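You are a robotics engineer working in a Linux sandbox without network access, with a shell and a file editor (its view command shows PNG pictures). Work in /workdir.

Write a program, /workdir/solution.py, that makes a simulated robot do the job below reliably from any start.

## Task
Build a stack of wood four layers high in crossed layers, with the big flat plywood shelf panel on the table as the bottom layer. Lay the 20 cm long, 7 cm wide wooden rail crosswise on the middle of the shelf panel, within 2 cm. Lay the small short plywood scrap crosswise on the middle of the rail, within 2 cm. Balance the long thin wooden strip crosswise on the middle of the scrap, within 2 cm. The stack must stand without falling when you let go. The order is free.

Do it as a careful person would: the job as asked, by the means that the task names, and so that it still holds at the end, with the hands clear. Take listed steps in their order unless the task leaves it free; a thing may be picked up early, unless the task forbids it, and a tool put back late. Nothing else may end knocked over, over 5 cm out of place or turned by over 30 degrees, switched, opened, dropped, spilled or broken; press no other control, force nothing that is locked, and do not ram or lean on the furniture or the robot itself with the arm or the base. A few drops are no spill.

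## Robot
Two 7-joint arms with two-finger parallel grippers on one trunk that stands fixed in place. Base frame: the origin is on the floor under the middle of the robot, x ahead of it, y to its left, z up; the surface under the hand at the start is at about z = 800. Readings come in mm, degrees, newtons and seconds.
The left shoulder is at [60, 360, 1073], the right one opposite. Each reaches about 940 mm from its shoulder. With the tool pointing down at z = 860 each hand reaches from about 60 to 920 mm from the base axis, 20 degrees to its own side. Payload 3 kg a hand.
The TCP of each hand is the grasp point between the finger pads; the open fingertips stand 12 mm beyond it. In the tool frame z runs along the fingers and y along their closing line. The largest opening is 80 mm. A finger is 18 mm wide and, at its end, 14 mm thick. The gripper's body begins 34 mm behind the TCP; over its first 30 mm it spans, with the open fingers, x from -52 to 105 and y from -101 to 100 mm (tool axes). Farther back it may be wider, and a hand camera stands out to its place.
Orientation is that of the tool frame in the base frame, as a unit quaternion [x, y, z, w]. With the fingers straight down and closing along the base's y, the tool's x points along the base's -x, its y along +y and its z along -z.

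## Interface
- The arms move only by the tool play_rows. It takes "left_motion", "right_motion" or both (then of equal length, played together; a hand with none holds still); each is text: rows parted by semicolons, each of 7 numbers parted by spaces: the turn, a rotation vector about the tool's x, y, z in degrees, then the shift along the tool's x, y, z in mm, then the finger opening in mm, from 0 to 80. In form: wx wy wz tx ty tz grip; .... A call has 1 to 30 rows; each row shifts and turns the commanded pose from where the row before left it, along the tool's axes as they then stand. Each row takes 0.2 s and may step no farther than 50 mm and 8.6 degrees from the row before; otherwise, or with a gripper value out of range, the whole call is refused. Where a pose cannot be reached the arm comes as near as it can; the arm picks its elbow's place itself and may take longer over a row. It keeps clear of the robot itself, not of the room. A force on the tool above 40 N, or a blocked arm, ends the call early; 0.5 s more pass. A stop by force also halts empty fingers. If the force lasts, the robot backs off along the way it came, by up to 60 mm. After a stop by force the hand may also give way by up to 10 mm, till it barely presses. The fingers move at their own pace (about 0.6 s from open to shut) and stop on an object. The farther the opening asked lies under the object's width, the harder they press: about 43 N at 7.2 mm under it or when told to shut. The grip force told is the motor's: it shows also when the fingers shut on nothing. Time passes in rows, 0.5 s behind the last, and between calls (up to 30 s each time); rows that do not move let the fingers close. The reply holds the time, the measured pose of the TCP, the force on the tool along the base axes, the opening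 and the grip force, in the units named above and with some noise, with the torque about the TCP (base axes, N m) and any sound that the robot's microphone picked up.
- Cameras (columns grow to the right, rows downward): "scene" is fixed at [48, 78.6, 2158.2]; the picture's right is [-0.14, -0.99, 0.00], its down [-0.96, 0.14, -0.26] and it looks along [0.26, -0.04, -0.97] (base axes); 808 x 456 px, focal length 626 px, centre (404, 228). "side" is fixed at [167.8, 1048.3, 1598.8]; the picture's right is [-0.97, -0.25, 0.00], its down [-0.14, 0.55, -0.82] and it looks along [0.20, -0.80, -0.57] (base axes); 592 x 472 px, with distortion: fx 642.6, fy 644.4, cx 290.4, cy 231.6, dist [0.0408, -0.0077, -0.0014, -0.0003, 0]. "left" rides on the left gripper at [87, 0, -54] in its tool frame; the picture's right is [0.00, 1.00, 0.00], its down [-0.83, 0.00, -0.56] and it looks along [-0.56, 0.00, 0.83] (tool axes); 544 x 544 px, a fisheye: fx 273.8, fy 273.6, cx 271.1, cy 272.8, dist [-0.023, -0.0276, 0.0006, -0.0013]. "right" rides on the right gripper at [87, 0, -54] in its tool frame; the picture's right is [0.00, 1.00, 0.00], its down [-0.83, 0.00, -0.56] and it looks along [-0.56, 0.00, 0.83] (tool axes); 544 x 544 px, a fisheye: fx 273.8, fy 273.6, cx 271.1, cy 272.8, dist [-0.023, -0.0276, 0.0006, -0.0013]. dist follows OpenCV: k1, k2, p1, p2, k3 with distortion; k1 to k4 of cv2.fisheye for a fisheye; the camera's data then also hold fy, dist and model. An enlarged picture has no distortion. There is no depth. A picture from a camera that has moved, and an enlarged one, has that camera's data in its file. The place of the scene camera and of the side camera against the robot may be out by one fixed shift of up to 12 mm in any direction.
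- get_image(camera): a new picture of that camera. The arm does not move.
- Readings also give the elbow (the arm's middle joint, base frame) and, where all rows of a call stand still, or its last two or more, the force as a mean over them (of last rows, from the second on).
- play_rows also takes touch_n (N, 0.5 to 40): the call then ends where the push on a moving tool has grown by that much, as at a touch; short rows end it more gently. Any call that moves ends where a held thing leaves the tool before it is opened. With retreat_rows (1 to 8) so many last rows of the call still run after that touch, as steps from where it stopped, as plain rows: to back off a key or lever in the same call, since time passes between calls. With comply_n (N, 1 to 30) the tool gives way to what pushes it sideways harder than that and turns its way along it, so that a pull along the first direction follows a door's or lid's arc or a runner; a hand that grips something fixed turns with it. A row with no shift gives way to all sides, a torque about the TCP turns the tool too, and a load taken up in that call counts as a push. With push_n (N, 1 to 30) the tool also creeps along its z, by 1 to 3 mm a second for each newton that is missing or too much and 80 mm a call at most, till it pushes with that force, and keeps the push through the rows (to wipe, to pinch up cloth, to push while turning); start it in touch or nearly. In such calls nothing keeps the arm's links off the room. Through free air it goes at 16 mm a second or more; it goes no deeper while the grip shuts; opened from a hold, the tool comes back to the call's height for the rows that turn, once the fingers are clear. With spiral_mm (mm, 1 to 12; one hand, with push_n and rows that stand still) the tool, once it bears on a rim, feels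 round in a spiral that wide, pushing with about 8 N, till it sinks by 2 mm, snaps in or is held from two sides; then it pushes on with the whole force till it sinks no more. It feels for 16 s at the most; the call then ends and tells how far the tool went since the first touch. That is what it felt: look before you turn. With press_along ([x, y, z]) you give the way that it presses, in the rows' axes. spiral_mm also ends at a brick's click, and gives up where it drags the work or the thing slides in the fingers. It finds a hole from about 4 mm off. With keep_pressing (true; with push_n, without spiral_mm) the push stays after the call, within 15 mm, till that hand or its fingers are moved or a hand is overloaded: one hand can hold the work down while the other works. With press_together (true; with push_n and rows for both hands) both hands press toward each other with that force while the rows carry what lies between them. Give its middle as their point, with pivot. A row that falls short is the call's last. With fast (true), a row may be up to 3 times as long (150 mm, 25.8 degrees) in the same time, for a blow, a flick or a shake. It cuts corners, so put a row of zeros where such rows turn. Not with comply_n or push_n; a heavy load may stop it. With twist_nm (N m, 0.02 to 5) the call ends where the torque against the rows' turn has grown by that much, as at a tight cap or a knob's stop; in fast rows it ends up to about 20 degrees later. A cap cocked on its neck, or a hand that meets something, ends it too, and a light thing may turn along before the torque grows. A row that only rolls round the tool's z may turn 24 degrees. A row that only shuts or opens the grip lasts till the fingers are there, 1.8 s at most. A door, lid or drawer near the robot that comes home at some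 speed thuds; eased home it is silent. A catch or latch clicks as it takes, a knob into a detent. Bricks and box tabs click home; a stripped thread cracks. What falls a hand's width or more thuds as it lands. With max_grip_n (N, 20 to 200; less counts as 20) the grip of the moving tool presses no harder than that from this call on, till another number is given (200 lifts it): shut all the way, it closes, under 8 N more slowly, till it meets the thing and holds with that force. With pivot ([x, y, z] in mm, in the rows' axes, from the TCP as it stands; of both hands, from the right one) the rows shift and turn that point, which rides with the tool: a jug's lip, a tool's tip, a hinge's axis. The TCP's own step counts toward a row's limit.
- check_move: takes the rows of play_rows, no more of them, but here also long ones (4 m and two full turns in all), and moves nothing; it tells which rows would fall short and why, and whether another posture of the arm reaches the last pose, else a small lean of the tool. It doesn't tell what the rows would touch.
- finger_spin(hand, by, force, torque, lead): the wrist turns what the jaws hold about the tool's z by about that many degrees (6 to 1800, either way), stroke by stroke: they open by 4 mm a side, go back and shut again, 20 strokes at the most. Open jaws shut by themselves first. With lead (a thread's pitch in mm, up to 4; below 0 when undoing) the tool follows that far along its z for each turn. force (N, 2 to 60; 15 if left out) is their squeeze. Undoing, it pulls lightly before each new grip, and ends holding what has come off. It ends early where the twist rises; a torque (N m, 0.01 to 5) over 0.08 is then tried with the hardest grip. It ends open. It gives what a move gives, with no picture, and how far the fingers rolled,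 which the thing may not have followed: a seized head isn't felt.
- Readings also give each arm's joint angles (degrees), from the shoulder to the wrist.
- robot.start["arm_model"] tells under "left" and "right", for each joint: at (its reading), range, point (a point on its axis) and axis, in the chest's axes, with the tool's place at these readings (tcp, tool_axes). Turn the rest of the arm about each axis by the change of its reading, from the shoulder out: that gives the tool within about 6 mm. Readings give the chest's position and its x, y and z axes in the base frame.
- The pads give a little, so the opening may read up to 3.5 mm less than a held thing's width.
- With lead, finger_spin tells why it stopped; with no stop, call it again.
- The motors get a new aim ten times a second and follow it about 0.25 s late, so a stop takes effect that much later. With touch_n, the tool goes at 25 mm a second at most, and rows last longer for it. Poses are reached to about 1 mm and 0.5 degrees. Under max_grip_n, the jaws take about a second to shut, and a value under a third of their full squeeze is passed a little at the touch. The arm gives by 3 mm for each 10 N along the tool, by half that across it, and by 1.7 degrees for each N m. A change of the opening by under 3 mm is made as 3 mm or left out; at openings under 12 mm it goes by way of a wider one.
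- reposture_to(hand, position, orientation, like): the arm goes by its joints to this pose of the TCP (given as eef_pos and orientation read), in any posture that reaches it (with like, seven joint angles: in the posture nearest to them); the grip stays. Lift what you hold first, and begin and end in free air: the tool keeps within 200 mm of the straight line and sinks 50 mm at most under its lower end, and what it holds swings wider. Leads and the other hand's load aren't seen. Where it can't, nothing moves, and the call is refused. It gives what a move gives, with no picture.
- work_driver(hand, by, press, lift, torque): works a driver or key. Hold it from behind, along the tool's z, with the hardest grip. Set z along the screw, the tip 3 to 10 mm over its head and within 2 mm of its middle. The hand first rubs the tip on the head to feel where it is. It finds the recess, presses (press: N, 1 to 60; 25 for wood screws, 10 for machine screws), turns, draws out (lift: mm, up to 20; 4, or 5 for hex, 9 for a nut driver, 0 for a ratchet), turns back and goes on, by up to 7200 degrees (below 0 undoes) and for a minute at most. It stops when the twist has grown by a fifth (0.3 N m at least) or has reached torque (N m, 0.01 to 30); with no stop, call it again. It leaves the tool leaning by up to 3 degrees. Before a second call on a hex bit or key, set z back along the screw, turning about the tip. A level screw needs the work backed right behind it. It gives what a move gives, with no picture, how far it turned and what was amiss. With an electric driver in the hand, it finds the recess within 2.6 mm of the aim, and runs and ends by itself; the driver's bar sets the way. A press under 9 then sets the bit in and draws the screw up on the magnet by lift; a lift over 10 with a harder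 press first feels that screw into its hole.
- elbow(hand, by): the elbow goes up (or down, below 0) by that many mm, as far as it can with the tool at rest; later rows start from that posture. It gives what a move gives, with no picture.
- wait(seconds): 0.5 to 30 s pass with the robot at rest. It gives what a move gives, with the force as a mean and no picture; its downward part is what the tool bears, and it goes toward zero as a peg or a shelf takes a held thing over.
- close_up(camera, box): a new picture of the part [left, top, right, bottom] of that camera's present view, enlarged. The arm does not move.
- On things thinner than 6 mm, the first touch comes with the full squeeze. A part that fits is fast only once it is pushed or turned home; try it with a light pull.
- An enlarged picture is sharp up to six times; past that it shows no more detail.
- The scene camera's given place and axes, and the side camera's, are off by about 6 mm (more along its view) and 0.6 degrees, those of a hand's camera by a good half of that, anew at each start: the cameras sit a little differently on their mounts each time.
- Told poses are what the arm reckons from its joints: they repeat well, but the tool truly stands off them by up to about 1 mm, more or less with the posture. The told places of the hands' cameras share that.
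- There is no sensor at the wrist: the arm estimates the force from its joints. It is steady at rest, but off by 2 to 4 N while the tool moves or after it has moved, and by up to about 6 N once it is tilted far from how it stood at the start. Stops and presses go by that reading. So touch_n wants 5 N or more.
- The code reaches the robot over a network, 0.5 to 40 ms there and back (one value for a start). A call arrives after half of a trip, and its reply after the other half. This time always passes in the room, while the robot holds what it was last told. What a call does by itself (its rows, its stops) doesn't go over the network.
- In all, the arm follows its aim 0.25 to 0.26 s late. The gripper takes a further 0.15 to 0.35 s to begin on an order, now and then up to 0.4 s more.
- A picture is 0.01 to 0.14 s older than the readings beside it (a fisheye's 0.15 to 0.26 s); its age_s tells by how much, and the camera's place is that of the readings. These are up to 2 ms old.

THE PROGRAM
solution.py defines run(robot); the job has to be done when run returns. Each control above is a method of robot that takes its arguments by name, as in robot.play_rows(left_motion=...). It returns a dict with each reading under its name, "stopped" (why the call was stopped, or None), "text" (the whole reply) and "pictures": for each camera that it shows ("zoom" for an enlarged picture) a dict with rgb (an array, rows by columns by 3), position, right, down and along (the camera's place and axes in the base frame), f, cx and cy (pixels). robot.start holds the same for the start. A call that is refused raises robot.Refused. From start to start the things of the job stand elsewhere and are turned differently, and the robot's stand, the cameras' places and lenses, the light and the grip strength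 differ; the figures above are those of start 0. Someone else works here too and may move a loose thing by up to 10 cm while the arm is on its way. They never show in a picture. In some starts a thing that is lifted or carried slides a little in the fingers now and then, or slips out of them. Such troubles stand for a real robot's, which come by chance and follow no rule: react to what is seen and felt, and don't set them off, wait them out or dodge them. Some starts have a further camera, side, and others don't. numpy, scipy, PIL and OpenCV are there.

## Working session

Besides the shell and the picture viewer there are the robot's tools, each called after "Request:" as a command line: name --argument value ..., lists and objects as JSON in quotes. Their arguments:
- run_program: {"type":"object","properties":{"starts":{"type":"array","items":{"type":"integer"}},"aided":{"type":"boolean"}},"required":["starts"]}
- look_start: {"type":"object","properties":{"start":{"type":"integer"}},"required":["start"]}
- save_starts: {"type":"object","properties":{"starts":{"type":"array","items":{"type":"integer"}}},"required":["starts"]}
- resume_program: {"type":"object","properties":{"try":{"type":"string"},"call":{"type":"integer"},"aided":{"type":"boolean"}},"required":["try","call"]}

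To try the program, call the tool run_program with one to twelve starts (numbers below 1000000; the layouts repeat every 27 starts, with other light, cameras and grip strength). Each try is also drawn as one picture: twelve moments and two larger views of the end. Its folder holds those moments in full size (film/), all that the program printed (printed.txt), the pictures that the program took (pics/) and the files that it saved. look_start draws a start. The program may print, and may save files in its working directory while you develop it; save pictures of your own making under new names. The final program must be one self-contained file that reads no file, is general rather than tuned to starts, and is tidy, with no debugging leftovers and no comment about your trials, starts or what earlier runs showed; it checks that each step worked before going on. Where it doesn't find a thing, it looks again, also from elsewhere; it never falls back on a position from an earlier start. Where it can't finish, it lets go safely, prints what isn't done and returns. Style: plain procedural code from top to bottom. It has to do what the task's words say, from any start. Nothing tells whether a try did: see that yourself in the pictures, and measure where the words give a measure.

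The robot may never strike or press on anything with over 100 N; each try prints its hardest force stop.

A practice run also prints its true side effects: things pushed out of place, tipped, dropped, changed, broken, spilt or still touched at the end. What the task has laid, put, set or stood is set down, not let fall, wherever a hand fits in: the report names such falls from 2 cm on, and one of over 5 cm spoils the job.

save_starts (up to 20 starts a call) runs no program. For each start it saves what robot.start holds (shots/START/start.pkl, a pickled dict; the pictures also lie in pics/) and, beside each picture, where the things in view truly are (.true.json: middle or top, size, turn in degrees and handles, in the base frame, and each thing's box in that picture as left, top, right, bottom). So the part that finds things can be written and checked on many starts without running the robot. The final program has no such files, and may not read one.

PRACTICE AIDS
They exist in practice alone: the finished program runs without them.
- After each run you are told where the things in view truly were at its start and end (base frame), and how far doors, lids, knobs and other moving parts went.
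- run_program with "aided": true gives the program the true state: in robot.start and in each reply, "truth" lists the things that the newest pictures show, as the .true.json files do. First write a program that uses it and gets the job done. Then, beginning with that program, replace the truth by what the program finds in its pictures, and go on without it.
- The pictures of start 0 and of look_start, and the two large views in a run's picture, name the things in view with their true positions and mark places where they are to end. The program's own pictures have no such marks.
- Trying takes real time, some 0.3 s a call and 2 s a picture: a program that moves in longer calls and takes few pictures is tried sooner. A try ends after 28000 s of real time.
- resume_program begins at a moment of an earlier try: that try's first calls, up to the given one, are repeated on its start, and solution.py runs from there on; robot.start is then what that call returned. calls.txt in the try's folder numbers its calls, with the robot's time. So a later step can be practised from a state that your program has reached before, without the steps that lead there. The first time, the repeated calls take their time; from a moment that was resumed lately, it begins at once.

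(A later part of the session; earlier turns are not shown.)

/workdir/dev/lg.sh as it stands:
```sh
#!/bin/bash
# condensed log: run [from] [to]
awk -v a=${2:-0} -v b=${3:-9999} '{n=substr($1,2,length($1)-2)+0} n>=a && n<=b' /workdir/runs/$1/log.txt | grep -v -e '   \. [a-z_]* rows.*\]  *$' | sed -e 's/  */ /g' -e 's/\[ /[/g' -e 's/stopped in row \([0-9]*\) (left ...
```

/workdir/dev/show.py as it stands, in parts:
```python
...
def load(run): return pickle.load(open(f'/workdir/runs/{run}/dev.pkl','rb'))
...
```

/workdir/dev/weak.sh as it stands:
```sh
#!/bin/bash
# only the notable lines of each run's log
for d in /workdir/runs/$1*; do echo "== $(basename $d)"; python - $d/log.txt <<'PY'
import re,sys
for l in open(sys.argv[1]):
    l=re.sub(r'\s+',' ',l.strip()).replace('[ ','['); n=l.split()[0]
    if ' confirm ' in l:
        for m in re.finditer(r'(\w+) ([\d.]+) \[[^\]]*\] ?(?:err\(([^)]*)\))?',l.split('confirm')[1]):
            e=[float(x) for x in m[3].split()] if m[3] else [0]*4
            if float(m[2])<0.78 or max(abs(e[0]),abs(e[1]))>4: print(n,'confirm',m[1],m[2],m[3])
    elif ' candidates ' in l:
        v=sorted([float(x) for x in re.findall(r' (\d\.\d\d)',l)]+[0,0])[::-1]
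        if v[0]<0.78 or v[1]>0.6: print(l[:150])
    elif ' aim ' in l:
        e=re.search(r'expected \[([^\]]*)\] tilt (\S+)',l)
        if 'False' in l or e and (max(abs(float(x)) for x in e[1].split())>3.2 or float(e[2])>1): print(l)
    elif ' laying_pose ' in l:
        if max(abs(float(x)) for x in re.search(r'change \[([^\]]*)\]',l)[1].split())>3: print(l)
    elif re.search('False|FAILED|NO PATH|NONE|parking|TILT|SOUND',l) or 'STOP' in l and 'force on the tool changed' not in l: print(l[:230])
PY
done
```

Request:
run_program --starts '[69,70,73,77,74,76]' --aided true

```text
start 69: the program ran to its end; ended at 319 s after 168 calls; force stops 0; side effects: trim strip tipped; picture: runs/015_start69/film.png
truly, at the start (base frame, mm): fir rail middle [618.0, 167.0, 809.0], turned 180.0 degrees; plywood shelf panel middle [660.0, -170.0, 809.0], turned 90.0 degrees; plywood scrap middle [865.0, 356.0, 809.0], turned 180.0 degrees; fir trim strip middle [658.0, 304.0, 806.0], turned 180.0 degrees; beige brad nailer trigger middle [850.0, 31.0, 960.0], slid to -0.0 (shut 0.0, open 7.0); pack two left latch middle [806.0, 17.0, 824.0], turned to -0.0 degrees (shut 0.0, open 8.0); brad nailer middle [856.0, 59.0, 966.0], turned 78.0 degrees; battery pack middle [845.0, 9.0, 821.0], turned 78.0 degrees; beige brad nailer safety tip middle [882.0, 182.0, 1058.0], slid to -0.0 (shut 0.0, open 7.0); tape measure middle [815.0, 165.0, 833.0], turned 160.0 degrees
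truly, at the end (base frame, mm): fir rail middle [662.0, -168.0, 827.0], turned 180.0 degrees; plywood shelf panel middle [660.0, -170.0, 809.0], turned 90.0 degrees; plywood scrap middle [661.0, -170.0, 845.0], turned 90.0 degrees; fir trim strip middle [663.0, -169.0, 860.0], turned -179.0 degrees; beige brad nailer trigger middle [850.0, 31.0, 960.0], slid to -0.0 (shut 0.0, open 7.0); brad nailer middle [856.0, 59.0, 966.0], turned 78.0 degrees; pack two left latch middle [806.0, 17.0, 824.0], turned to -0.0 degrees (shut 0.0, open 8.0); battery pack middle [845.0, 9.0, 821.0], turned 78.0 degrees; beige brad nailer depth dial middle [897.0, 149.0, 1068.0], turned to 90.0 degrees (shut 0.0, open 180.0); beige impact driver square bit middle [977.0, 42.0, 1008.0], turned to 0.0 degrees (shut 0.0, open 360.0); beige brad nailer safety tip middle [882.0, 182.0, 1058.0], slid to -0.0 (shut 0.0, open 7.0); glue bottle middle [945.0, -56.0, 817.0], turned -12.0 degrees; tape measure middle [815.0, 165.0, 833.0], turned 160.0 degrees; beige impact driver direction switch middle [1033.0, -61.0, 971.0], slid to 4.0 (shut -4.0, open 4.0); glue bottle cap middle [959.0, 10.0, 817.0], turned -12.0 degrees; beige impact driver trigger middle [1035.0, -57.0, 949.0], slid to -0.0 (shut 0.0, open 7.0)
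truly, parts that move: beige brad nailer trigger slides from 0 (shut) to 7 (open) mm: -0 at the start, -0 to -0 on the way, -0 at the end; pack two left latch turns from 0 (shut) to 8 (open) degrees: -0 at the start, -0 to -0 on the way, -0 at the end; beige brad nailer safety tip slides from 0 (shut) to 7 (open) mm: -0 at the start, -0 to -0 on the way, -0 at the end; beige brad nailer depth dial turns from 0 (shut) to 180 (open) degrees: 90 at the start, 90 to 90 on the way, 90 at the end; screw carton lid turns from 0 (shut) to 175 (open) degrees: 147.1 at the start, 147.1 to 147.1 on the way, 147.1 at the end; screw carton first flap turns from 0 (shut) to 170 (open) degrees: 55 at the start, 55 to 55 on the way, 55 at the end; screw carton second flap turns from 0 (shut) to 170 (open) degrees: 36 at the start, 36 to 36 on the way, 36 at the end; beige impact driver square bit turns from 0 (shut) to 360 (open) degrees: 0 at the start, 0 to 0 on the way, 0 at the end
The stack stands.
calls 168 surveys 3 real 443

start 70: the program ran to its end; ended at 303 s after 169 calls; force stops 0; side effects: none; picture: runs/015_start70/film.png
truly, at the start (base frame, mm): fir rail middle [440.0, 334.0, 809.0], turned -180.0 degrees; plywood shelf panel middle [410.0, -170.0, 809.0], turned 90.0 degrees; plywood scrap middle [638.0, 337.0, 809.0], turned -180.0 degrees; fir trim strip middle [489.0, 226.0, 806.0], turned -180.0 degrees; beige brad nailer trigger middle [600.0, 32.0, 960.0], slid to -0.0 (shut 0.0, open 7.0); brad nailer middle [606.0, 60.0, 966.0], turned 78.0 degrees; pack two left latch middle [556.0, 17.0, 824.0], turned to -0.0 degrees (shut 0.0, open 8.0); battery pack middle [595.0, 9.0, 821.0], turned 78.0 degrees; beige brad nailer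 depth dial middle [647.0, 149.0, 1068.0], turned to 90.0 degrees (shut 0.0, open 180.0); beige impact driver square bit middle [727.0, 42.0, 1008.0], turned to 0.0 degrees (shut 0.0, open 360.0); beige brad nailer safety tip middle [632.0, 182.0, 1058.0], slid to -0.0 (shut 0.0, open 7.0); tape measure middle [565.0, 165.0, 833.0], turned 160.0 degrees; glue bottle middle [695.0, -55.0, 817.0], turned -12.0 degrees; beige impact driver trigger middle [786.0, -56.0, 949.0], slid to -0.0 (shut 0.0, open 7.0); screw carton lid middle [706.0, 217.0, 1035.0], turned to 147.1 degrees (shut 0.0, open 175.0); impact driver middle [788.0, -61.0, 942.0], turned 121.0 degrees
truly, at the end (base frame, mm): fir rail middle [410.0, -170.0, 827.0], turned -180.0 degrees; plywood shelf panel middle [410.0, -170.0, 809.0], turned 90.0 degrees; plywood scrap middle [411.0, -168.0, 845.0], turned 90.0 degrees; fir trim strip middle [411.0, -168.0, 860.0], turned -180.0 degrees; beige brad nailer trigger middle [600.0, 32.0, 960.0], slid to -0.0 (shut 0.0, open 7.0); brad nailer middle [606.0, 60.0, 966.0], turned 78.0 degrees; pack two left latch middle [556.0, 17.0, 824.0], turned to -0.0 degrees (shut 0.0, open 8.0); battery pack middle [595.0, 9.0, 821.0], turned 78.0 degrees; beige brad nailer depth dial middle [647.0, 149.0, 1068.0], turned to 90.0 degrees (shut 0.0, open 180.0); beige impact driver square bit middle [727.0, 42.0, 1008.0], turned to 0.0 degrees (shut 0.0, open 360.0); glue bottle middle [695.0, -55.0, 817.0], turned -12.0 degrees; beige brad nailer safety tip middle [632.0, 182.0, 1058.0], slid to -0.0 (shut 0.0, open 7.0); tape measure middle [565.0, 165.0, 833.0], turned 160.0 degrees; beige impact driver direction switch middle [783.0, -61.0, 971.0], slid to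 4.0 (shut -4.0, open 4.0); glue bottle cap middle [709.0, 11.0, 817.0], turned -12.0 degrees; beige impact driver trigger middle [786.0, -56.0, 949.0], slid to -0.0 (shut 0.0, open 7.0)
truly, parts that move: beige brad nailer trigger slides from 0 (shut) to 7 (open) mm: -0 at the start, -0 to -0 on the way, -0 at the end; pack two left latch turns from 0 (shut) to 8 (open) degrees: -0 at the start, -0 to -0 on the way, -0 at the end; beige brad nailer depth dial turns from 0 (shut) to 180 (open) degrees: 90 at the start, 90 to 90 on the way, 90 at the end; beige impact driver square bit turns from 0 (shut) to 360 (open) degrees: 0 at the start, 0 to 0 on the way, 0 at the end; beige brad nailer safety tip slides from 0 (shut) to 7 (open) mm: -0 at the start, -0 to -0 on the way, -0 at the end; beige impact driver trigger slides from 0 (shut) to 7 (open) mm: -0 at the start, -0 to -0 on the way, -0 at the end; screw carton lid turns from 0 (shut) to 175 (open) degrees: 147.1 at the start, 147.1 to 147.1 on the way, 147.1 at the end; pack one left latch turns from 0 (shut) to 8 (open) degrees: -0 at the start, -0 to -0 on the way, -0 at the end
The stack stands.
calls 169 surveys 3 real 405

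start 73: the program ran to its end; ended at 234 s after 125 calls; force stops 0; side effects: none; picture: runs/015_start73/film.png
truly, at the start (base frame, mm): fir rail middle [410.0, 140.0, 809.0], turned -180.0 degrees; plywood shelf panel middle [410.0, -170.0, 809.0], turned 90.0 degrees; plywood scrap middle [502.0, 275.0, 809.0], turned -180.0 degrees; fir trim strip middle [365.0, 223.0, 806.0], turned -180.0 degrees; beige brad nailer trigger middle [600.0, 32.0, 960.0], slid to -0.0 (shut 0.0, open 7.0); brad nailer middle [606.0, 60.0, 966.0], turned 78.0 degrees; pack two left latch middle [556.0, 17.0, 824.0], turned to -0.0 degrees (shut 0.0, open 8.0); battery pack middle [595.0, 9.0, 821.0], turned 78.0 degrees; pack two right latch middle [634.0, 1.0, 824.0], turned to -0.0 degrees (shut 0.0, open 8.0); beige impact driver square bit middle [727.0, 42.0, 1008.0], turned to 0.0 degrees (shut 0.0, open 360.0); beige brad nailer safety tip middle [632.0, 182.0, 1058.0], slid to -0.0 (shut 0.0, open 7.0); glue bottle middle [695.0, -55.0, 817.0], turned -12.0 degrees; beige brad nailer depth dial middle [647.0, 149.0, 1068.0], turned to 90.0 degrees (shut 0.0, open 180.0); screw carton lid middle [706.0, 217.0, 1035.0], turned to 147.1 degrees (shut 0.0, open 175.0); glue bottle cap middle [709.0, 11.0, 817.0], turned -12.0 degrees; beige impact driver trigger middle [786.0, -56.0, 949.0], slid to -0.0 (shut 0.0, open 7.0)
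truly, at the end (base frame, mm): fir rail middle [410.0, -168.0, 827.0], turned 180.0 degrees; plywood shelf panel middle [410.0, -170.0, 809.0], turned 90.0 degrees; plywood scrap middle [410.0, -169.0, 845.0], turned 90.0 degrees; fir trim strip middle [415.0, -169.0, 860.0], turned -180.0 degrees; beige brad nailer trigger middle [600.0, 32.0, 960.0], slid to -0.0 (shut 0.0, open 7.0); brad nailer middle [606.0, 60.0, 966.0], turned 78.0 degrees; pack two left latch middle [556.0, 17.0, 824.0], turned to -0.0 degrees (shut 0.0, open 8.0); battery pack middle [595.0, 9.0, 821.0], turned 78.0 degrees; pack two right latch middle [634.0, 1.0, 824.0], turned to -0.0 degrees (shut 0.0, open 8.0); beige brad nailer depth dial middle [647.0, 149.0, 1068.0], turned to 90.0 degrees (shut 0.0, open 180.0); beige impact driver square bit middle [727.0, 42.0, 1008.0], turned to 0.0 degrees (shut 0.0, open 360.0); glue bottle middle [695.0, -55.0, 817.0], turned -12.0 degrees; beige brad nailer safety tip middle [632.0, 182.0, 1058.0], slid to -0.0 (shut 0.0, open 7.0); tape measure middle [565.0, 165.0, 833.0], turned 160.0 degrees; glue bottle cap middle [709.0, 11.0, 817.0], turned -12.0 degrees; beige impact driver trigger middle [786.0, -56.0, 949.0], slid to -0.0 (shut 0.0, open 7.0)
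truly, parts that move: beige brad nailer trigger slides from 0 (shut) to 7 (open) mm: -0 at the start, -0 to -0 on the way, -0 at the end; pack two left latch turns from 0 (shut) to 8 (open) degrees: -0 at the start, -0 to -0 on the way, -0 at the end; pack two right latch turns from 0 (shut) to 8 (open) degrees: -0 at the start, -0 to -0 on the way, -0 at the end; beige impact driver square bit turns from 0 (shut) to 360 (open) degrees: 0 at the start, 0 to 0 on the way, 0 at the end; beige brad nailer safety tip slides from 0 (shut) to 7 (open) mm: -0 at the start, -0 to -0 on the way, -0 at the end; beige brad nailer depth dial turns from 0 (shut) to 180 (open) degrees: 90 at the start, 90 to 90 on the way, 90 at the end; screw carton lid turns from 0 (shut) to 175 (open) degrees: 147.1 at the start, 147.1 to 147.1 on the way, 147.1 at the end; beige impact driver trigger slides from 0 (shut) to 7 (open) mm: -0 at the start, -0 to -0 on the way, -0 at the end
The stack stands.
calls 125 surveys 2 real 319

start 77: the program ran to its end; ended at 252 s after 137 calls; force stops 0; side effects: trim strip tipped; picture: runs/015_start77/film.png
truly, at the start (base frame, mm): fir rail middle [344.0, 212.0, 809.0], turned -180.0 degrees; plywood shelf panel middle [410.0, -170.0, 809.0], turned 90.0 degrees; plywood scrap middle [574.0, 255.0, 809.0], turned -180.0 degrees; fir trim strip middle [365.0, 301.0, 806.0], turned -180.0 degrees; beige brad nailer trigger middle [600.0, 32.0, 960.0], slid to -0.0 (shut 0.0, open 7.0); brad nailer middle [606.0, 60.0, 966.0], turned 78.0 degrees; pack two left latch middle [556.0, 17.0, 824.0], turned to -0.0 degrees (shut 0.0, open 8.0); battery pack middle [595.0, 9.0, 821.0], turned 78.0 degrees; pack two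 right latch middle [634.0, 1.0, 824.0], turned to -0.0 degrees (shut 0.0, open 8.0); beige brad nailer depth dial middle [647.0, 149.0, 1068.0], turned to 90.0 degrees (shut 0.0, open 180.0); beige impact driver square bit middle [727.0, 42.0, 1008.0], turned to 0.0 degrees (shut 0.0, open 360.0); beige brad nailer safety tip middle [632.0, 182.0, 1058.0], slid to -0.0 (shut 0.0, open 7.0); tape measure middle [565.0, 165.0, 833.0], turned 160.0 degrees; glue bottle middle [695.0, -55.0, 817.0], turned -12.0 degrees; glue bottle cap middle [709.0, 11.0, 817.0], turned -12.0 degrees; beige impact driver trigger middle [786.0, -56.0, 949.0], slid to -0.0 (shut 0.0, open 7.0)
truly, at the end (base frame, mm): fir rail middle [409.0, -168.0, 827.0], turned -180.0 degrees; plywood shelf panel middle [410.0, -170.0, 809.0], turned 90.0 degrees; plywood scrap middle [409.0, -168.0, 845.0], turned 90.0 degrees; fir trim strip middle [408.0, -167.0, 860.0], turned -180.0 degrees; beige brad nailer trigger middle [600.0, 32.0, 960.0], slid to -0.0 (shut 0.0, open 7.0); brad nailer middle [606.0, 60.0, 966.0], turned 78.0 degrees; pack two left latch middle [556.0, 17.0, 824.0], turned to -0.0 degrees (shut 0.0, open 8.0); battery pack middle [595.0, 9.0, 821.0], turned 78.0 degrees; pack two right latch middle [634.0, 1.0, 824.0], turned to -0.0 degrees (shut 0.0, open 8.0); beige brad nailer depth dial middle [647.0, 149.0, 1068.0], turned to 90.0 degrees (shut 0.0, open 180.0); beige impact driver square bit middle [727.0, 42.0, 1008.0], turned to 0.0 degrees (shut 0.0, open 360.0); beige brad nailer safety tip middle [632.0, 182.0, 1058.0], slid to -0.0 (shut 0.0, open 7.0); glue bottle middle [695.0, -55.0, 817.0], turned -12.0 degrees; tape measure middle [565.0, 165.0, 833.0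], turned 160.0 degrees; beige impact driver direction switch middle [783.0, -61.0, 971.0], slid to 4.0 (shut -4.0, open 4.0); glue bottle cap middle [709.0, 11.0, 817.0], turned -12.0 degrees
truly, parts that move: beige brad nailer trigger slides from 0 (shut) to 7 (open) mm: -0 at the start, -0 to -0 on the way, -0 at the end; pack two left latch turns from 0 (shut) to 8 (open) degrees: -0 at the start, -0 to -0 on the way, -0 at the end; pack two right latch turns from 0 (shut) to 8 (open) degrees: -0 at the start, -0 to -0 on the way, -0 at the end; beige brad nailer depth dial turns from 0 (shut) to 180 (open) degrees: 90 at the start, 90 to 90 on the way, 90 at the end; beige impact driver square bit turns from 0 (shut) to 360 (open) degrees: 0 at the start, 0 to 0 on the way, 0 at the end; beige brad nailer safety tip slides from 0 (shut) to 7 (open) mm: -0 at the start, -0 to -0 on the way, -0 at the end; beige impact driver trigger slides from 0 (shut) to 7 (open) mm: -0 at the start, -0 to -0 on the way, -0 at the end; screw carton lid turns from 0 (shut) to 175 (open) degrees: 147.1 at the start, 147.1 to 147.1 on the way, 147.1 at the end
The stack stands.
calls 137 surveys 2 real 325

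start 74: the program ran to its end; ended at 268 s after 154 calls; force stops 0; side effects: none; picture: runs/015_start74/film.png
truly, at the start (base frame, mm): fir rail middle [351.0, 334.0, 809.0], turned 180.0 degrees; plywood shelf panel middle [410.0, -170.0, 809.0], turned 90.0 degrees; plywood scrap middle [426.0, 184.0, 809.0], turned 180.0 degrees; fir trim strip middle [409.0, 247.0, 806.0], turned 180.0 degrees; brad nailer middle [606.0, 59.0, 966.0], turned 78.0 degrees; beige brad nailer trigger middle [600.0, 31.0, 960.0], slid to -0.0 (shut 0.0, open 7.0); pack two left latch middle [556.0, 17.0, 824.0], turned to -0.0 degrees (shut 0.0, open 8.0); beige brad nailer depth dial middle [647.0, 149.0, 1068.0], turned to 90.0 degrees (shut 0.0, open 180.0); battery pack middle [595.0, 9.0, 821.0], turned 78.0 degrees; beige impact driver square bit middle [727.0, 42.0, 1008.0], turned to 0.0 degrees (shut 0.0, open 360.0); beige brad nailer safety tip middle [632.0, 182.0, 1058.0], slid to -0.0 (shut 0.0, open 7.0); pack two right latch middle [634.0, 1.0, 824.0], turned to -0.0 degrees (shut 0.0, open 8.0); tape measure middle [565.0, 165.0, 833.0], turned 160.0 degrees; glue bottle middle [695.0, -56.0, 817.0], turned -12.0 degrees; beige impact driver direction switch middle [783.0, -61.0, 971.0], slid to 4.0 (shut -4.0, open 4.0); beige impact driver trigger middle [785.0, -57.0, 949.0], slid to -0.0 (shut 0.0, open 7.0)
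truly, at the end (base frame, mm): fir rail middle [409.0, -170.0, 827.0], turned -180.0 degrees; plywood shelf panel middle [410.0, -170.0, 809.0], turned 90.0 degrees; plywood scrap middle [409.0, -173.0, 845.0], turned 90.0 degrees; fir trim strip middle [408.0, -174.0, 860.0], turned 180.0 degrees; beige brad nailer trigger middle [600.0, 31.0, 960.0], slid to -0.0 (shut 0.0, open 7.0); brad nailer middle [606.0, 59.0, 966.0], turned 78.0 degrees; pack two left latch middle [556.0, 17.0, 824.0], turned to -0.0 degrees (shut 0.0, open 8.0); battery pack middle [595.0, 9.0, 821.0], turned 78.0 degrees; pack two right latch middle [634.0, 1.0, 824.0], turned to -0.0 degrees (shut 0.0, open 8.0); beige brad nailer depth dial middle [647.0, 149.0, 1068.0], turned to 90.0 degrees (shut 0.0, open 180.0); beige impact driver square bit middle [727.0, 42.0, 1008.0], turned to 0.0 degrees (shut 0.0, open 360.0); glue bottle middle [695.0, -56.0, 817.0], turned -12.0 degrees; beige brad nailer safety tip middle [632.0, 182.0, 1058.0], slid to -0.0 (shut 0.0, open 7.0); tape measure middle [565.0, 165.0, 833.0], turned 160.0 degrees; beige impact driver direction switch middle [783.0, -61.0, 971.0], slid to 4.0 (shut -4.0, open 4.0); glue bottle cap middle [709.0, 10.0, 817.0], turned -12.0 degrees
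truly, parts that move: beige brad nailer trigger slides from 0 (shut) to 7 (open) mm: -0 at the start, -0 to -0 on the way, -0 at the end; pack two left latch turns from 0 (shut) to 8 (open) degrees: -0 at the start, -0 to -0 on the way, -0 at the end; beige brad nailer depth dial turns from 0 (shut) to 180 (open) degrees: 90 at the start, 90 to 90 on the way, 90 at the end; beige impact driver square bit turns from 0 (shut) to 360 (open) degrees: 0 at the start, 0 to 0 on the way, 0 at the end; beige brad nailer safety tip slides from 0 (shut) to 7 (open) mm: -0 at the start, -0 to -0 on the way, -0 at the end; pack two right latch turns from 0 (shut) to 8 (open) degrees: -0 at the start, -0 to -0 on the way, -0 at the end; beige impact driver direction switch slides from -4 (shut) to 4 (open) mm: 4 at the start, 4 to 4 on the way, 4 at the end; beige impact driver trigger slides from 0 (shut) to 7 (open) mm: -0 at the start, -0 to -0 on the way, -0 at the end
The stack stands.
calls 154 surveys 3 real 370

start 76: the program ran to its end; ended at 247 s after 143 calls; force stops 0; side effects: none; picture: runs/015_start76/film.png
truly, at the start (base frame, mm): fir rail middle [328.0, 157.0, 809.0], turned -180.0 degrees; plywood shelf panel middle [360.0, -170.0, 809.0], turned 90.0 degrees; plywood scrap middle [321.0, 347.0, 809.0], turned 180.0 degrees; fir trim strip middle [432.0, 284.0, 806.0], turned 180.0 degrees; brad nailer middle [556.0, 59.0, 966.0], turned 78.0 degrees; beige brad nailer trigger middle [550.0, 31.0, 960.0], slid to -0.0 (shut 0.0, open 7.0); beige brad nailer depth dial middle [597.0, 149.0, 1068.0], turned to 90.0 degrees (shut 0.0, open 180.0); beige brad nailer safety tip middle [582.0, 182.0, 1058.0], slid to -0.0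 (shut 0.0, open 7.0); pack two left latch middle [506.0, 17.0, 824.0], turned to -0.0 degrees (shut 0.0, open 8.0); battery pack middle [545.0, 9.0, 821.0], turned 78.0 degrees; beige impact driver square bit middle [677.0, 42.0, 1008.0], turned to 0.0 degrees (shut 0.0, open 360.0); tape measure middle [515.0, 165.0, 833.0], turned 160.0 degrees; screw carton lid middle [656.0, 217.0, 1035.0], turned to 147.1 degrees (shut 0.0, open 175.0); glue bottle middle [645.0, -56.0, 817.0], turned -12.0 degrees; glue bottle cap middle [659.0, 10.0, 817.0], turned -12.0 degrees; screw carton first flap middle [728.0, 147.0, 1030.0], turned to 55.0 degrees (shut 0.0, open 170.0)
truly, at the end (base frame, mm): fir rail middle [361.0, -169.0, 827.0], turned -180.0 degrees; plywood shelf panel middle [360.0, -170.0, 809.0], turned 90.0 degrees; plywood scrap middle [361.0, -167.0, 845.0], turned 90.0 degrees; fir trim strip middle [361.0, -165.0, 860.0], turned -180.0 degrees; beige brad nailer trigger middle [550.0, 31.0, 960.0], slid to -0.0 (shut 0.0, open 7.0); brad nailer middle [556.0, 59.0, 966.0], turned 78.0 degrees; pack two left latch middle [506.0, 17.0, 824.0], turned to -0.0 degrees (shut 0.0, open 8.0); battery pack middle [545.0, 9.0, 821.0], turned 78.0 degrees; beige brad nailer depth dial middle [597.0, 149.0, 1068.0], turned to 90.0 degrees (shut 0.0, open 180.0); beige impact driver square bit middle [677.0, 42.0, 1008.0], turned to 0.0 degrees (shut 0.0, open 360.0); beige brad nailer safety tip middle [582.0, 182.0, 1058.0], slid to -0.0 (shut 0.0, open 7.0); glue bottle middle [645.0, -56.0, 817.0], turned -12.0 degrees; tape measure middle [515.0, 165.0, 833.0], turned 160.0 degrees; beige impact driver direction switch middle [733.0, -61.0, 971.0], slid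 to 4.0 (shut -4.0, open 4.0); glue bottle cap middle [659.0, 10.0, 817.0], turned -12.0 degrees; beige impact driver trigger middle [735.0, -57.0, 949.0], slid to -0.0 (shut 0.0, open 7.0)
truly, parts that move: beige brad nailer trigger slides from 0 (shut) to 7 (open) mm: -0 at the start, -0 to -0 on the way, -0 at the end; beige brad nailer depth dial turns from 0 (shut) to 180 (open) degrees: 90 at the start, 90 to 90 on the way, 90 at the end; beige brad nailer safety tip slides from 0 (shut) to 7 (open) mm: -0 at the start, -0 to -0 on the way, -0 at the end; pack two left latch turns from 0 (shut) to 8 (open) degrees: -0 at the start, -0 to -0 on the way, -0 at the end; beige impact driver square bit turns from 0 (shut) to 360 (open) degrees: 0 at the start, 0 to 0 on the way, 0 at the end; screw carton lid turns from 0 (shut) to 175 (open) degrees: 147.1 at the start, 147.1 to 147.1 on the way, 147.1 at the end; screw carton first flap turns from 0 (shut) to 170 (open) degrees: 55 at the start, 55 to 55 on the way, 55 at the end; screw carton second flap turns from 0 (shut) to 170 (open) degrees: 36 at the start, 36 to 36 on the way, 36 at the end
The stack stands.
calls 143 surveys 2 real 327
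```

```bash
cd /workdir/dev && ./weak.sh 015 | cut -c1-200 | grep -v 'candidates' ; for r in 69 77; do echo; grep -n -A3 DROPPED ../runs/015_start$r/log.txt | cut -c1-200; grep survey ../runs/015_start$r/log.txt | cut -c1-420; python - <<E
import pickle
d=pickle.load(open('/workdir/runs/015_start$r/dev.pkl','rb'))
p=None
for e in d['pics']:
    t=e['truth'].get('strip'); s=t and (t['centre'],t['yaw'],t.get('tilt'))
    if s!=p: print(e['n'],s)
    p=s
E
done
```

```text
== 015_start69
[68] confirm strip 0.15 -73.9 -22.2 0.0 0.2
[72] confirm strip 0.23 -87.9 -26.2 0.0 1.2
[72] inspect False
[96] confirm strip 0.05 -87.9 -26.2 0.0 1.2
[117] carry False
[141] confirm strip 0.00 -2.5 -23.8 -17.0 7.1
[141] survey True mount [-0.87, -0.19, 5.67, -0.31, -0.07, 0.23] panel [659.6 -168. 808.8] 90 err(-0.4 2.0 -0.2 0.1) | rail [661.5 -166.6 827.1] -180 err(-0.5 1.4 0.1 0.3) | scrap [660.8 -167.7 845.6]
[160] aim True true held-expected [-0.9 -0.7 0.2] tilt 180
[168] confirm rail 0.73 -0.7 0.8 0.1 0.3
== 015_start70
[29] confirm scrap 0.00 0.4 -0.4 0.0 0.2
[29] confirm strip 0.31 0.5 -0.3 0.0 -0.1
[90] carry False
[115] confirm strip 0.00 0.4 0.0 -17.0 0.1
[117] confirm strip 0.43 -5.2 -56.3 0.6 -0.2
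[121] confirm strip 0.54 -5.2 -56.3 0.6 -0.2
[121] inspect False
[147] confirm strip 0.59 -9.7 -31.7 0.6 -0.2
== 015_start73
[28] confirm strip 0.00 1.7 -0.2 0.0 0.0
[44] confirm panel 0.74 0.9 0.4 -0.2 -0.0
[64] confirm panel 0.67 0.9 -0.4 -0.2 -0.0
[78] carry False
[103] confirm rail 0.58 1.7 -0.3 0.1 -0.2
[103] confirm scrap 0.73 1.9 0.0 0.6 -0.0
[103] confirm strip 0.14 1.7 -1.1 -54.0 -0.6
[117] aim True true held-expected [-3.9 1. 0. ] tilt 0
[125] confirm panel 0.71 0.6 2.2 -0.2 -0.1
== 015_start74
[55] carry False
[81] confirm scrap 0.06 92.4 -13.2 0.0 3.4
[85] confirm scrap 0.00 92.4 -13.2 0.0 3.4
[85] inspect False
[109] confirm scrap 0.00 92.4 -13.2 0.0 3.4
[127] laying_pose held [0.6 -0.3 8.5] pitch 4.7; change [0.3 -1.3 1.3 0.3 -3.3 -0. ]
== 015_start76
[45] carry False
[90] confirm panel 0.72 0.7 1.9 -0.2 -0.0
[90] confirm rail 0.52 0.5 -0.6 -17.5 -0.0
== 015_start77
[90] carry False
[115] confirm strip 0.01 -0.2 -35.6 0.0 1.0
[115] survey True mount [2.58, -1.37, 1.86, -0.47, 0.03, -0.25] panel [409.9 -167.5 808.8] 90 err(-0.1 2.5 -0.2 0.0) | rail [408.6 -166.7 827.1] -180 err(-0.4 1.3 0.1 0.3) | scrap [408.7 -166.5 845.6]
[129] aim True true held-expected [0. 0.3 0.5] tilt 180

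130:[115] DROPPED ('strip', 52) [ 655.2 -116.1  885.2   -1.3   -9.9   -0.1]
131-[116]    . play_rows rows 5  [ 655.2 -116.1  885.2   -1.3   -9.9   -0.1] F [-1.3 -0.3  0.9] gap 42.0 elb 8 q [ 37  46   3  79 -11  48  45]  
132-[117]    . play_rows rows 7  [ 655.3 -116.5  940.    -1.3   -9.9   -0.1] F [ 0.1 -0.1 -1.2] gap 42.0 elb 8 q [ 37  42   4  78 -11  53  44]  
133-[117] carry False
[26] survey True mount [-0.87, -0.19, 5.67, -0.31, -0.07, 0.23] panel [ 660.3 -168.   808.8] 90 err(0.3 2.0 -0.2 -0.1) | rail [617.8 167.1 809.5] 0 err(-0.2 0.1 0.5 0.4) | strip [657.3 304.8 806. ] 0 err(-0.7 0.8 0.0 0.1) | scrap [863.6 358.1 809. ] 0 err(-1.4 2.1 0.0 0.2)
[102] survey True mount [-0.87, -0.19, 5.67, -0.31, -0.07, 0.23] panel [ 659.6 -168.1  808.8] 90 err(-0.4 1.9 -0.2 0.1) | rail [ 661.7 -166.9  827.1] -180 err(-0.3 1.1 0.1 0.2) | scrap [ 660.9 -168.1  845.6] -89 err(-0.1 0.9 0.6 0.7) | strip [743.8 330.9 806. ] -1 err(-1.2 0.9 0.0 0.2)
[141] survey True mount [-0.87, -0.19, 5.67, -0.31, -0.07, 0.23] panel [ 659.6 -168.   808.8] 90 err(-0.4 2.0 -0.2 0.1) | rail [ 661.5 -166.6  827.1] -180 err(-0.5 1.4 0.1 0.3) | scrap [ 660.8 -167.7  845.6] -89 err(-0.2 1.3 0.6 0.7) | strip [657.  -91.  823.6] 172 err(-1.0 1.0 0.6 0.2) TRUETILT 180
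4 ([658.0, 304.0, 806.0], 180.0, 0)
68 ([731.0, 326.0, 806.0], 180.0, 0)
70 ([745.0, 330.0, 806.0], 179.0, 0)
119 ([658.0, -92.0, 823.0], 172.0, 180)
149 ([660.0, -67.0, 823.0], 178.0, 180)
160 ([661.0, -168.0, 878.0], -179.0, 180)
166 ([663.0, -169.0, 860.0], -179.0, 180)

100:[88] DROPPED ('strip', 250) [385.1  81.6 868.1   0.1   8.1  -0.1]
101-[89]    . play_rows rows 5  [385.1  81.6 868.1   0.1   8.1  -0.1] F [-0.7  0.9 -0.9] gap 42.3 elb 10 q [ 60   5 -20 147  12  36  30]  
102-[90]    . play_rows rows 7  [384.9  81.9 923.7   0.1   8.1  -0.1] F [ 0.2  0.2 -1.7] gap 42.3 elb 7 q [ 60  -4 -20 146   6  44  35]  
103-[90] carry False
[27] survey True mount [2.58, -1.37, 1.86, -0.47, 0.03, -0.25] panel [ 409.7 -167.9  808.8] 90 err(-0.3 2.1 -0.2 -0.0) | rail [343.6 213.3 809.5] 0 err(-0.4 1.3 0.5 0.0) | scrap [573.3 256.2 809. ] 0 err(-0.7 1.2 0.0 0.0) | strip [364.4 302.3 806. ] -0 err(-0.6 1.3 0.0 -0.0)
[115] survey True mount [2.58, -1.37, 1.86, -0.47, 0.03, -0.25] panel [ 409.9 -167.5  808.8] 90 err(-0.1 2.5 -0.2 0.0) | rail [ 408.6 -166.7  827.1] -180 err(-0.4 1.3 0.1 0.3) | scrap [ 408.7 -166.5  845.6] -90 err(-0.3 1.5 0.6 0.5) | strip [384.6 119.2 806. ] -0 err(-0.4 1.2 0.0 0.7) TRUETILT 180
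5 ([365.0, 301.0, 806.0], -180.0, 0)
93 ([385.0, 118.0, 806.0], 179.0, 180)
129 ([409.0, -166.0, 879.0], -180.0, 180)
135 ([408.0, -167.0, 860.0], -180.0, 180)
```

```bash
cd /workdir/dev && python - <<'E'
import glob,re
last=[];low=[]
for f in sorted(glob.glob('/workdir/runs/01[015]*/log.txt')):
    L=[re.sub(r'\s+',' ',l).replace('[ ','[') for l in open(f)]
    for i,l in enumerate(L):
        if ' inspect ' in l and 'confirm' in L[i-1]:
            M=re.findall(r'(\w+) ([\d.]+) \[[^\]]*\] ?err\(([^)]*)\)',L[i-1].split('confirm')[1])
            for k,(n,m,e) in enumerate(M):
                e=[float(x) for x in e.split()]; ok=max(abs(e[0]),abs(e[1]),abs(e[2]))<6
                (last if k==len(M)-1 else low).append((float(m),ok,n,f[14:25]))
for nm,X in (('last',last),('lower',low)):
    print(nm,len(X),'true',[(m,n) for m,ok,n,f in sorted(X) if ok][:8]); print('  false',[(m,n) for m,ok,n,f in sorted(X)[::-1] if not ok][:8])
E
./lg.sh 015_start74 115 135 | cut -c1-200; ./lg.sh 015_start70 115 150 | cut -c1-250; grep -h ' aim ' ../runs/01*/log.txt | sed 's/.*expected//' | tr -d '[]' | awk '{printf "%s/%s/%s t%s  ",$1,$2,$3,$5}'
```

```text
last 65 true [(0.7, 'rail'), (0.87, 'rail'), (0.88, 'rail'), (0.89, 'rail'), (0.91, 'rail'), (0.95, 'rail'), (0.95, 'rail'), (0.95, 'rail')]
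  false [(0.72, 'scrap'), (0.54, 'strip'), (0.53, 'rail'), (0.38, 'rail'), (0.23, 'strip'), (0.0, 'scrap')]
lower 111 true [(0.59, 'panel'), (0.67, 'panel'), (0.71, 'panel'), (0.73, 'rail'), (0.74, 'panel'), (0.84, 'rail'), (0.84, 'rail'), (0.85, 'rail')]
  false []
[116] . play_rows rows 12 touch [332.3 190.7 831.8 -93.6 11.9 0.1] F [0.6 0.8 2.2] gap 0.0 elb 2 STOP touch 8
[119] confirm scrap 1.00 [333.1 186. 809. ] err(0.1 -1.0 0.0 0.3)
[119] slide True
[119] plan_step scrap cost 0.14 strain 0.01 [345. 185.2 816.1 -3.7 8. 0. ] shift None
[121] confirm scrap 1.00 [334.4 186.6 809. ] err(1.4 -0.4 0.0 0.2) | strip 1.00 [410.1 247. 806. ] err(1.1 -0.0 0.0 -0.0)
[121] plan_step scrap cost 0.08 strain 0.02 [334.4 186.6 816.1 -3.8 8. 0. ] shift None
[125] take held [-0.8 -0.2 6.6]
[127] laying_pose held [0.6 -0.3 8.5] pitch 4.7; change [0.3 -1.3 1.3 0.3 -3.3 -0. ]
[127] aim True true held-expected [0.8 0.2 0.3] tilt 0
[129] . play_rows rows 30 touch [408.7 -173. 853.9 -89.6 4.9 0. ] F [0.6 -0.7 1.7] gap 39.2 elb 36 STOP touch 15
[135] confirm panel 1.00 [410.1 -169.5 808.8] err(0.1 0.5 -0.2 -0.1) | rail 1.00 [409.1 -170.3 827.1] err(0.1 -0.3 0.1 0.2) | scrap 1.00 [409. -172.4 845.6] err(-0.0 0.6 0.6 -0.0)
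[135] inspect True
[135] carry True
[135] plan_step strip cost 0.02 strain 0.00 [410.1 247. 816.1 -0. 8. 0. ] shift None
[115] confirm panel 0.96 [410.5 -170. 808.8] err(0.5 0.0 -0.2 0.0) | rail 0.92 [410.4 -170.2 827.1] err(0.4 -0.2 0.1 0.4) | scrap 1.00 [411.5 -168.4 845.6] err(0.5 -0.4 0.6 0.5) | strip 0.00 [414.4 -66. 806. ] err(0.4 0.0 -17.0 0.1)
[115] candidates strip views 4 base 800 0.24
[115] candidates strip views 4 base 800 
[115] candidates strip views 4 base 818 0.95[414 -66 824] 0.51[410 -117 824] 0.39
[115] survey True mount [-0.94, -3.71, -2.34, 0.25, 0.13, 0.31] panel [410.3 -170.1 808.8] 90 err(0.3 -0.1 -0.2 -0.0) | rail [410.4 -170.4 827.1] -180 err(0.4 -0.4 0.1 0.4) | scrap [411.3 -168.6 845.6] -90 err(0.3 -0.6 0.6 0.1) | strip [413.8 -66.3 8
[115] plan_step strip cost 0.04 strain 0.00 [413.8 -66.3 832.6 -174.2 0. 0. ] shift None
[117] confirm strip 0.43 [413.8 -66.3 823.6] err(-5.2 -56.3 0.6 -0.2)
[121] confirm strip 0.54 [413.8 -66.3 823.6] err(-5.2 -56.3 0.6 -0.2)
[121] inspect False
[147] confirm panel 0.95 [410.4 -170.3 808.8] err(0.4 -0.3 -0.2 0.0) | rail 0.94 [410.3 -170.6 827.1] err(0.3 -0.6 0.1 0.3) | scrap 1.00 [411.3 -168.9 845.6] err(0.3 -0.9 0.6 -0.2) | strip 0.59 [409.3 -41.7 823.6] err(-9.7 -31.7 0.6 -0.2)
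[147] candidates strip views 4 base 800 
[147] candidates strip views 4 base 818 0.51[410 -62 824]
[147] candidates strip views 4 base 818 0.99[419 -10 824]
[147] survey True mount [-0.94, -3.71, -2.34, 0.25, 0.13, 0.31] panel [410.4 -170.2 808.8] 90 err(0.4 -0.2 -0.2 -0.0) | rail [410.4 -170.5 827.1] -180 err(0.4 -0.5 0.1 0.4) | scrap [411.4 -168.6 845.6] -90 err(0.4 -0.6 0.6 0.0) | strip [419.6 -10.2 8
[147] plan_step strip cost 0.05 strain 0.01 [419.6 -10.2 832.6 -174.2 0. 0. ] shift None
-0.5/0.2/-0.5 t0  -1.1/0.4/-0.5 t0  -0./0.3/-0.1 t1  2.3/-0.2/1. t0  2.2/-1./-0.6 t0  2.1/0.9/1. t0  -0.7/0.2/0. t0  -0.3/0.2/0.2 t0  -1.3/0.6/-0.4 t0  0.2/0.2/-0.4 t0  -1.1/0.3/-0.5 t0  -0.2/0.3/-0.7 t0  -0.2/0.3/-0.9 t0  1.7/-0.3/-0.1 t0  1.8/-0.2/-0.4 t0  -0.1/0.3/-0.3 t1  -1./-0.4/-0.4 t1  -1./-0.4/-0.1 t0  -0.4/-0.1/-0.2 t0  -0.7/0.5/-0.5 t0  -0.7/-0./0.2 t0  0.4/0.6/-0.3 t0  0.3/-0.4/0.3 t0  0.6/0.8/-0.1 t1  0.5/-0./1. t0  0.1/0./-0.3 t0  0.1/0.1/0.4 t0  1.2/-0.2/0.4 t0  0.1/0.2/-0.4 t0  0.2/-0.3/0.1 t0  2.3/-0.6/0.2 t0  0.7/0.2/0.2 t7  2./0.2/-2.5 t0  1.6/-0.8/-0.1 t0  -0.4/0./-0.1 t0  1.3/-0.7/-0.1 t1  0.2/-1.2/0.6 t0  0.5/0.7/0.2 t0  0.2/0.3/4.7 t18  -0.2/-0.5/0.1 t0  -0.4/-1./-0.9 t0  -0.9/-0.4/-0. t0  -2.4/0.1/0.2 t1  -0.9/-0.7/0.2 t180  -0./-1.2/0.7 t0  1.6/0.2/-0.4 t0  -0.5/-1.2/0.7 t0  1.1/-0.2/0.5 t0  -0.2/-0.1/-0.2 t0  -3.9/1./0. t0  1.4/0.8/0. t0  0.8/0.2/0.3 t0  1.1/-1.3/-0. t1  0.6/-0.6/-0.1 t0  0.2/0.2/0.4 t0  0.2/0.7/0.3 t1  1.4/-0.9/0.2 t0  -0.5/-0.6/0.1 t1  0./0.3/0.5 t180  
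```

```bash
cd /workdir/dev && grep -B3 -A6 'scrap 0.72' ../runs/01[015]*/log.txt | grep -v '   \. ' | sed 's/  */ /g' | cut -c1-330
```

```text
../runs/011_start68/log.txt-[95] confirm scrap 0.65 [ 405.1 -115. 845.6] err(1.1 -5.0 6.6 2.5)
../runs/011_start68/log.txt:[99] confirm scrap 0.72 [ 401.1 -109.8 845.6] err(-2.9 0.2 6.6 5.8)
../runs/011_start68/log.txt-[99] inspect True
../runs/011_start68/log.txt-[99] plan_step scrap cost 0.05 strain 0.00 [ 401.1 -109.8 851.6 -70.2 0. 0. ] shift None
```

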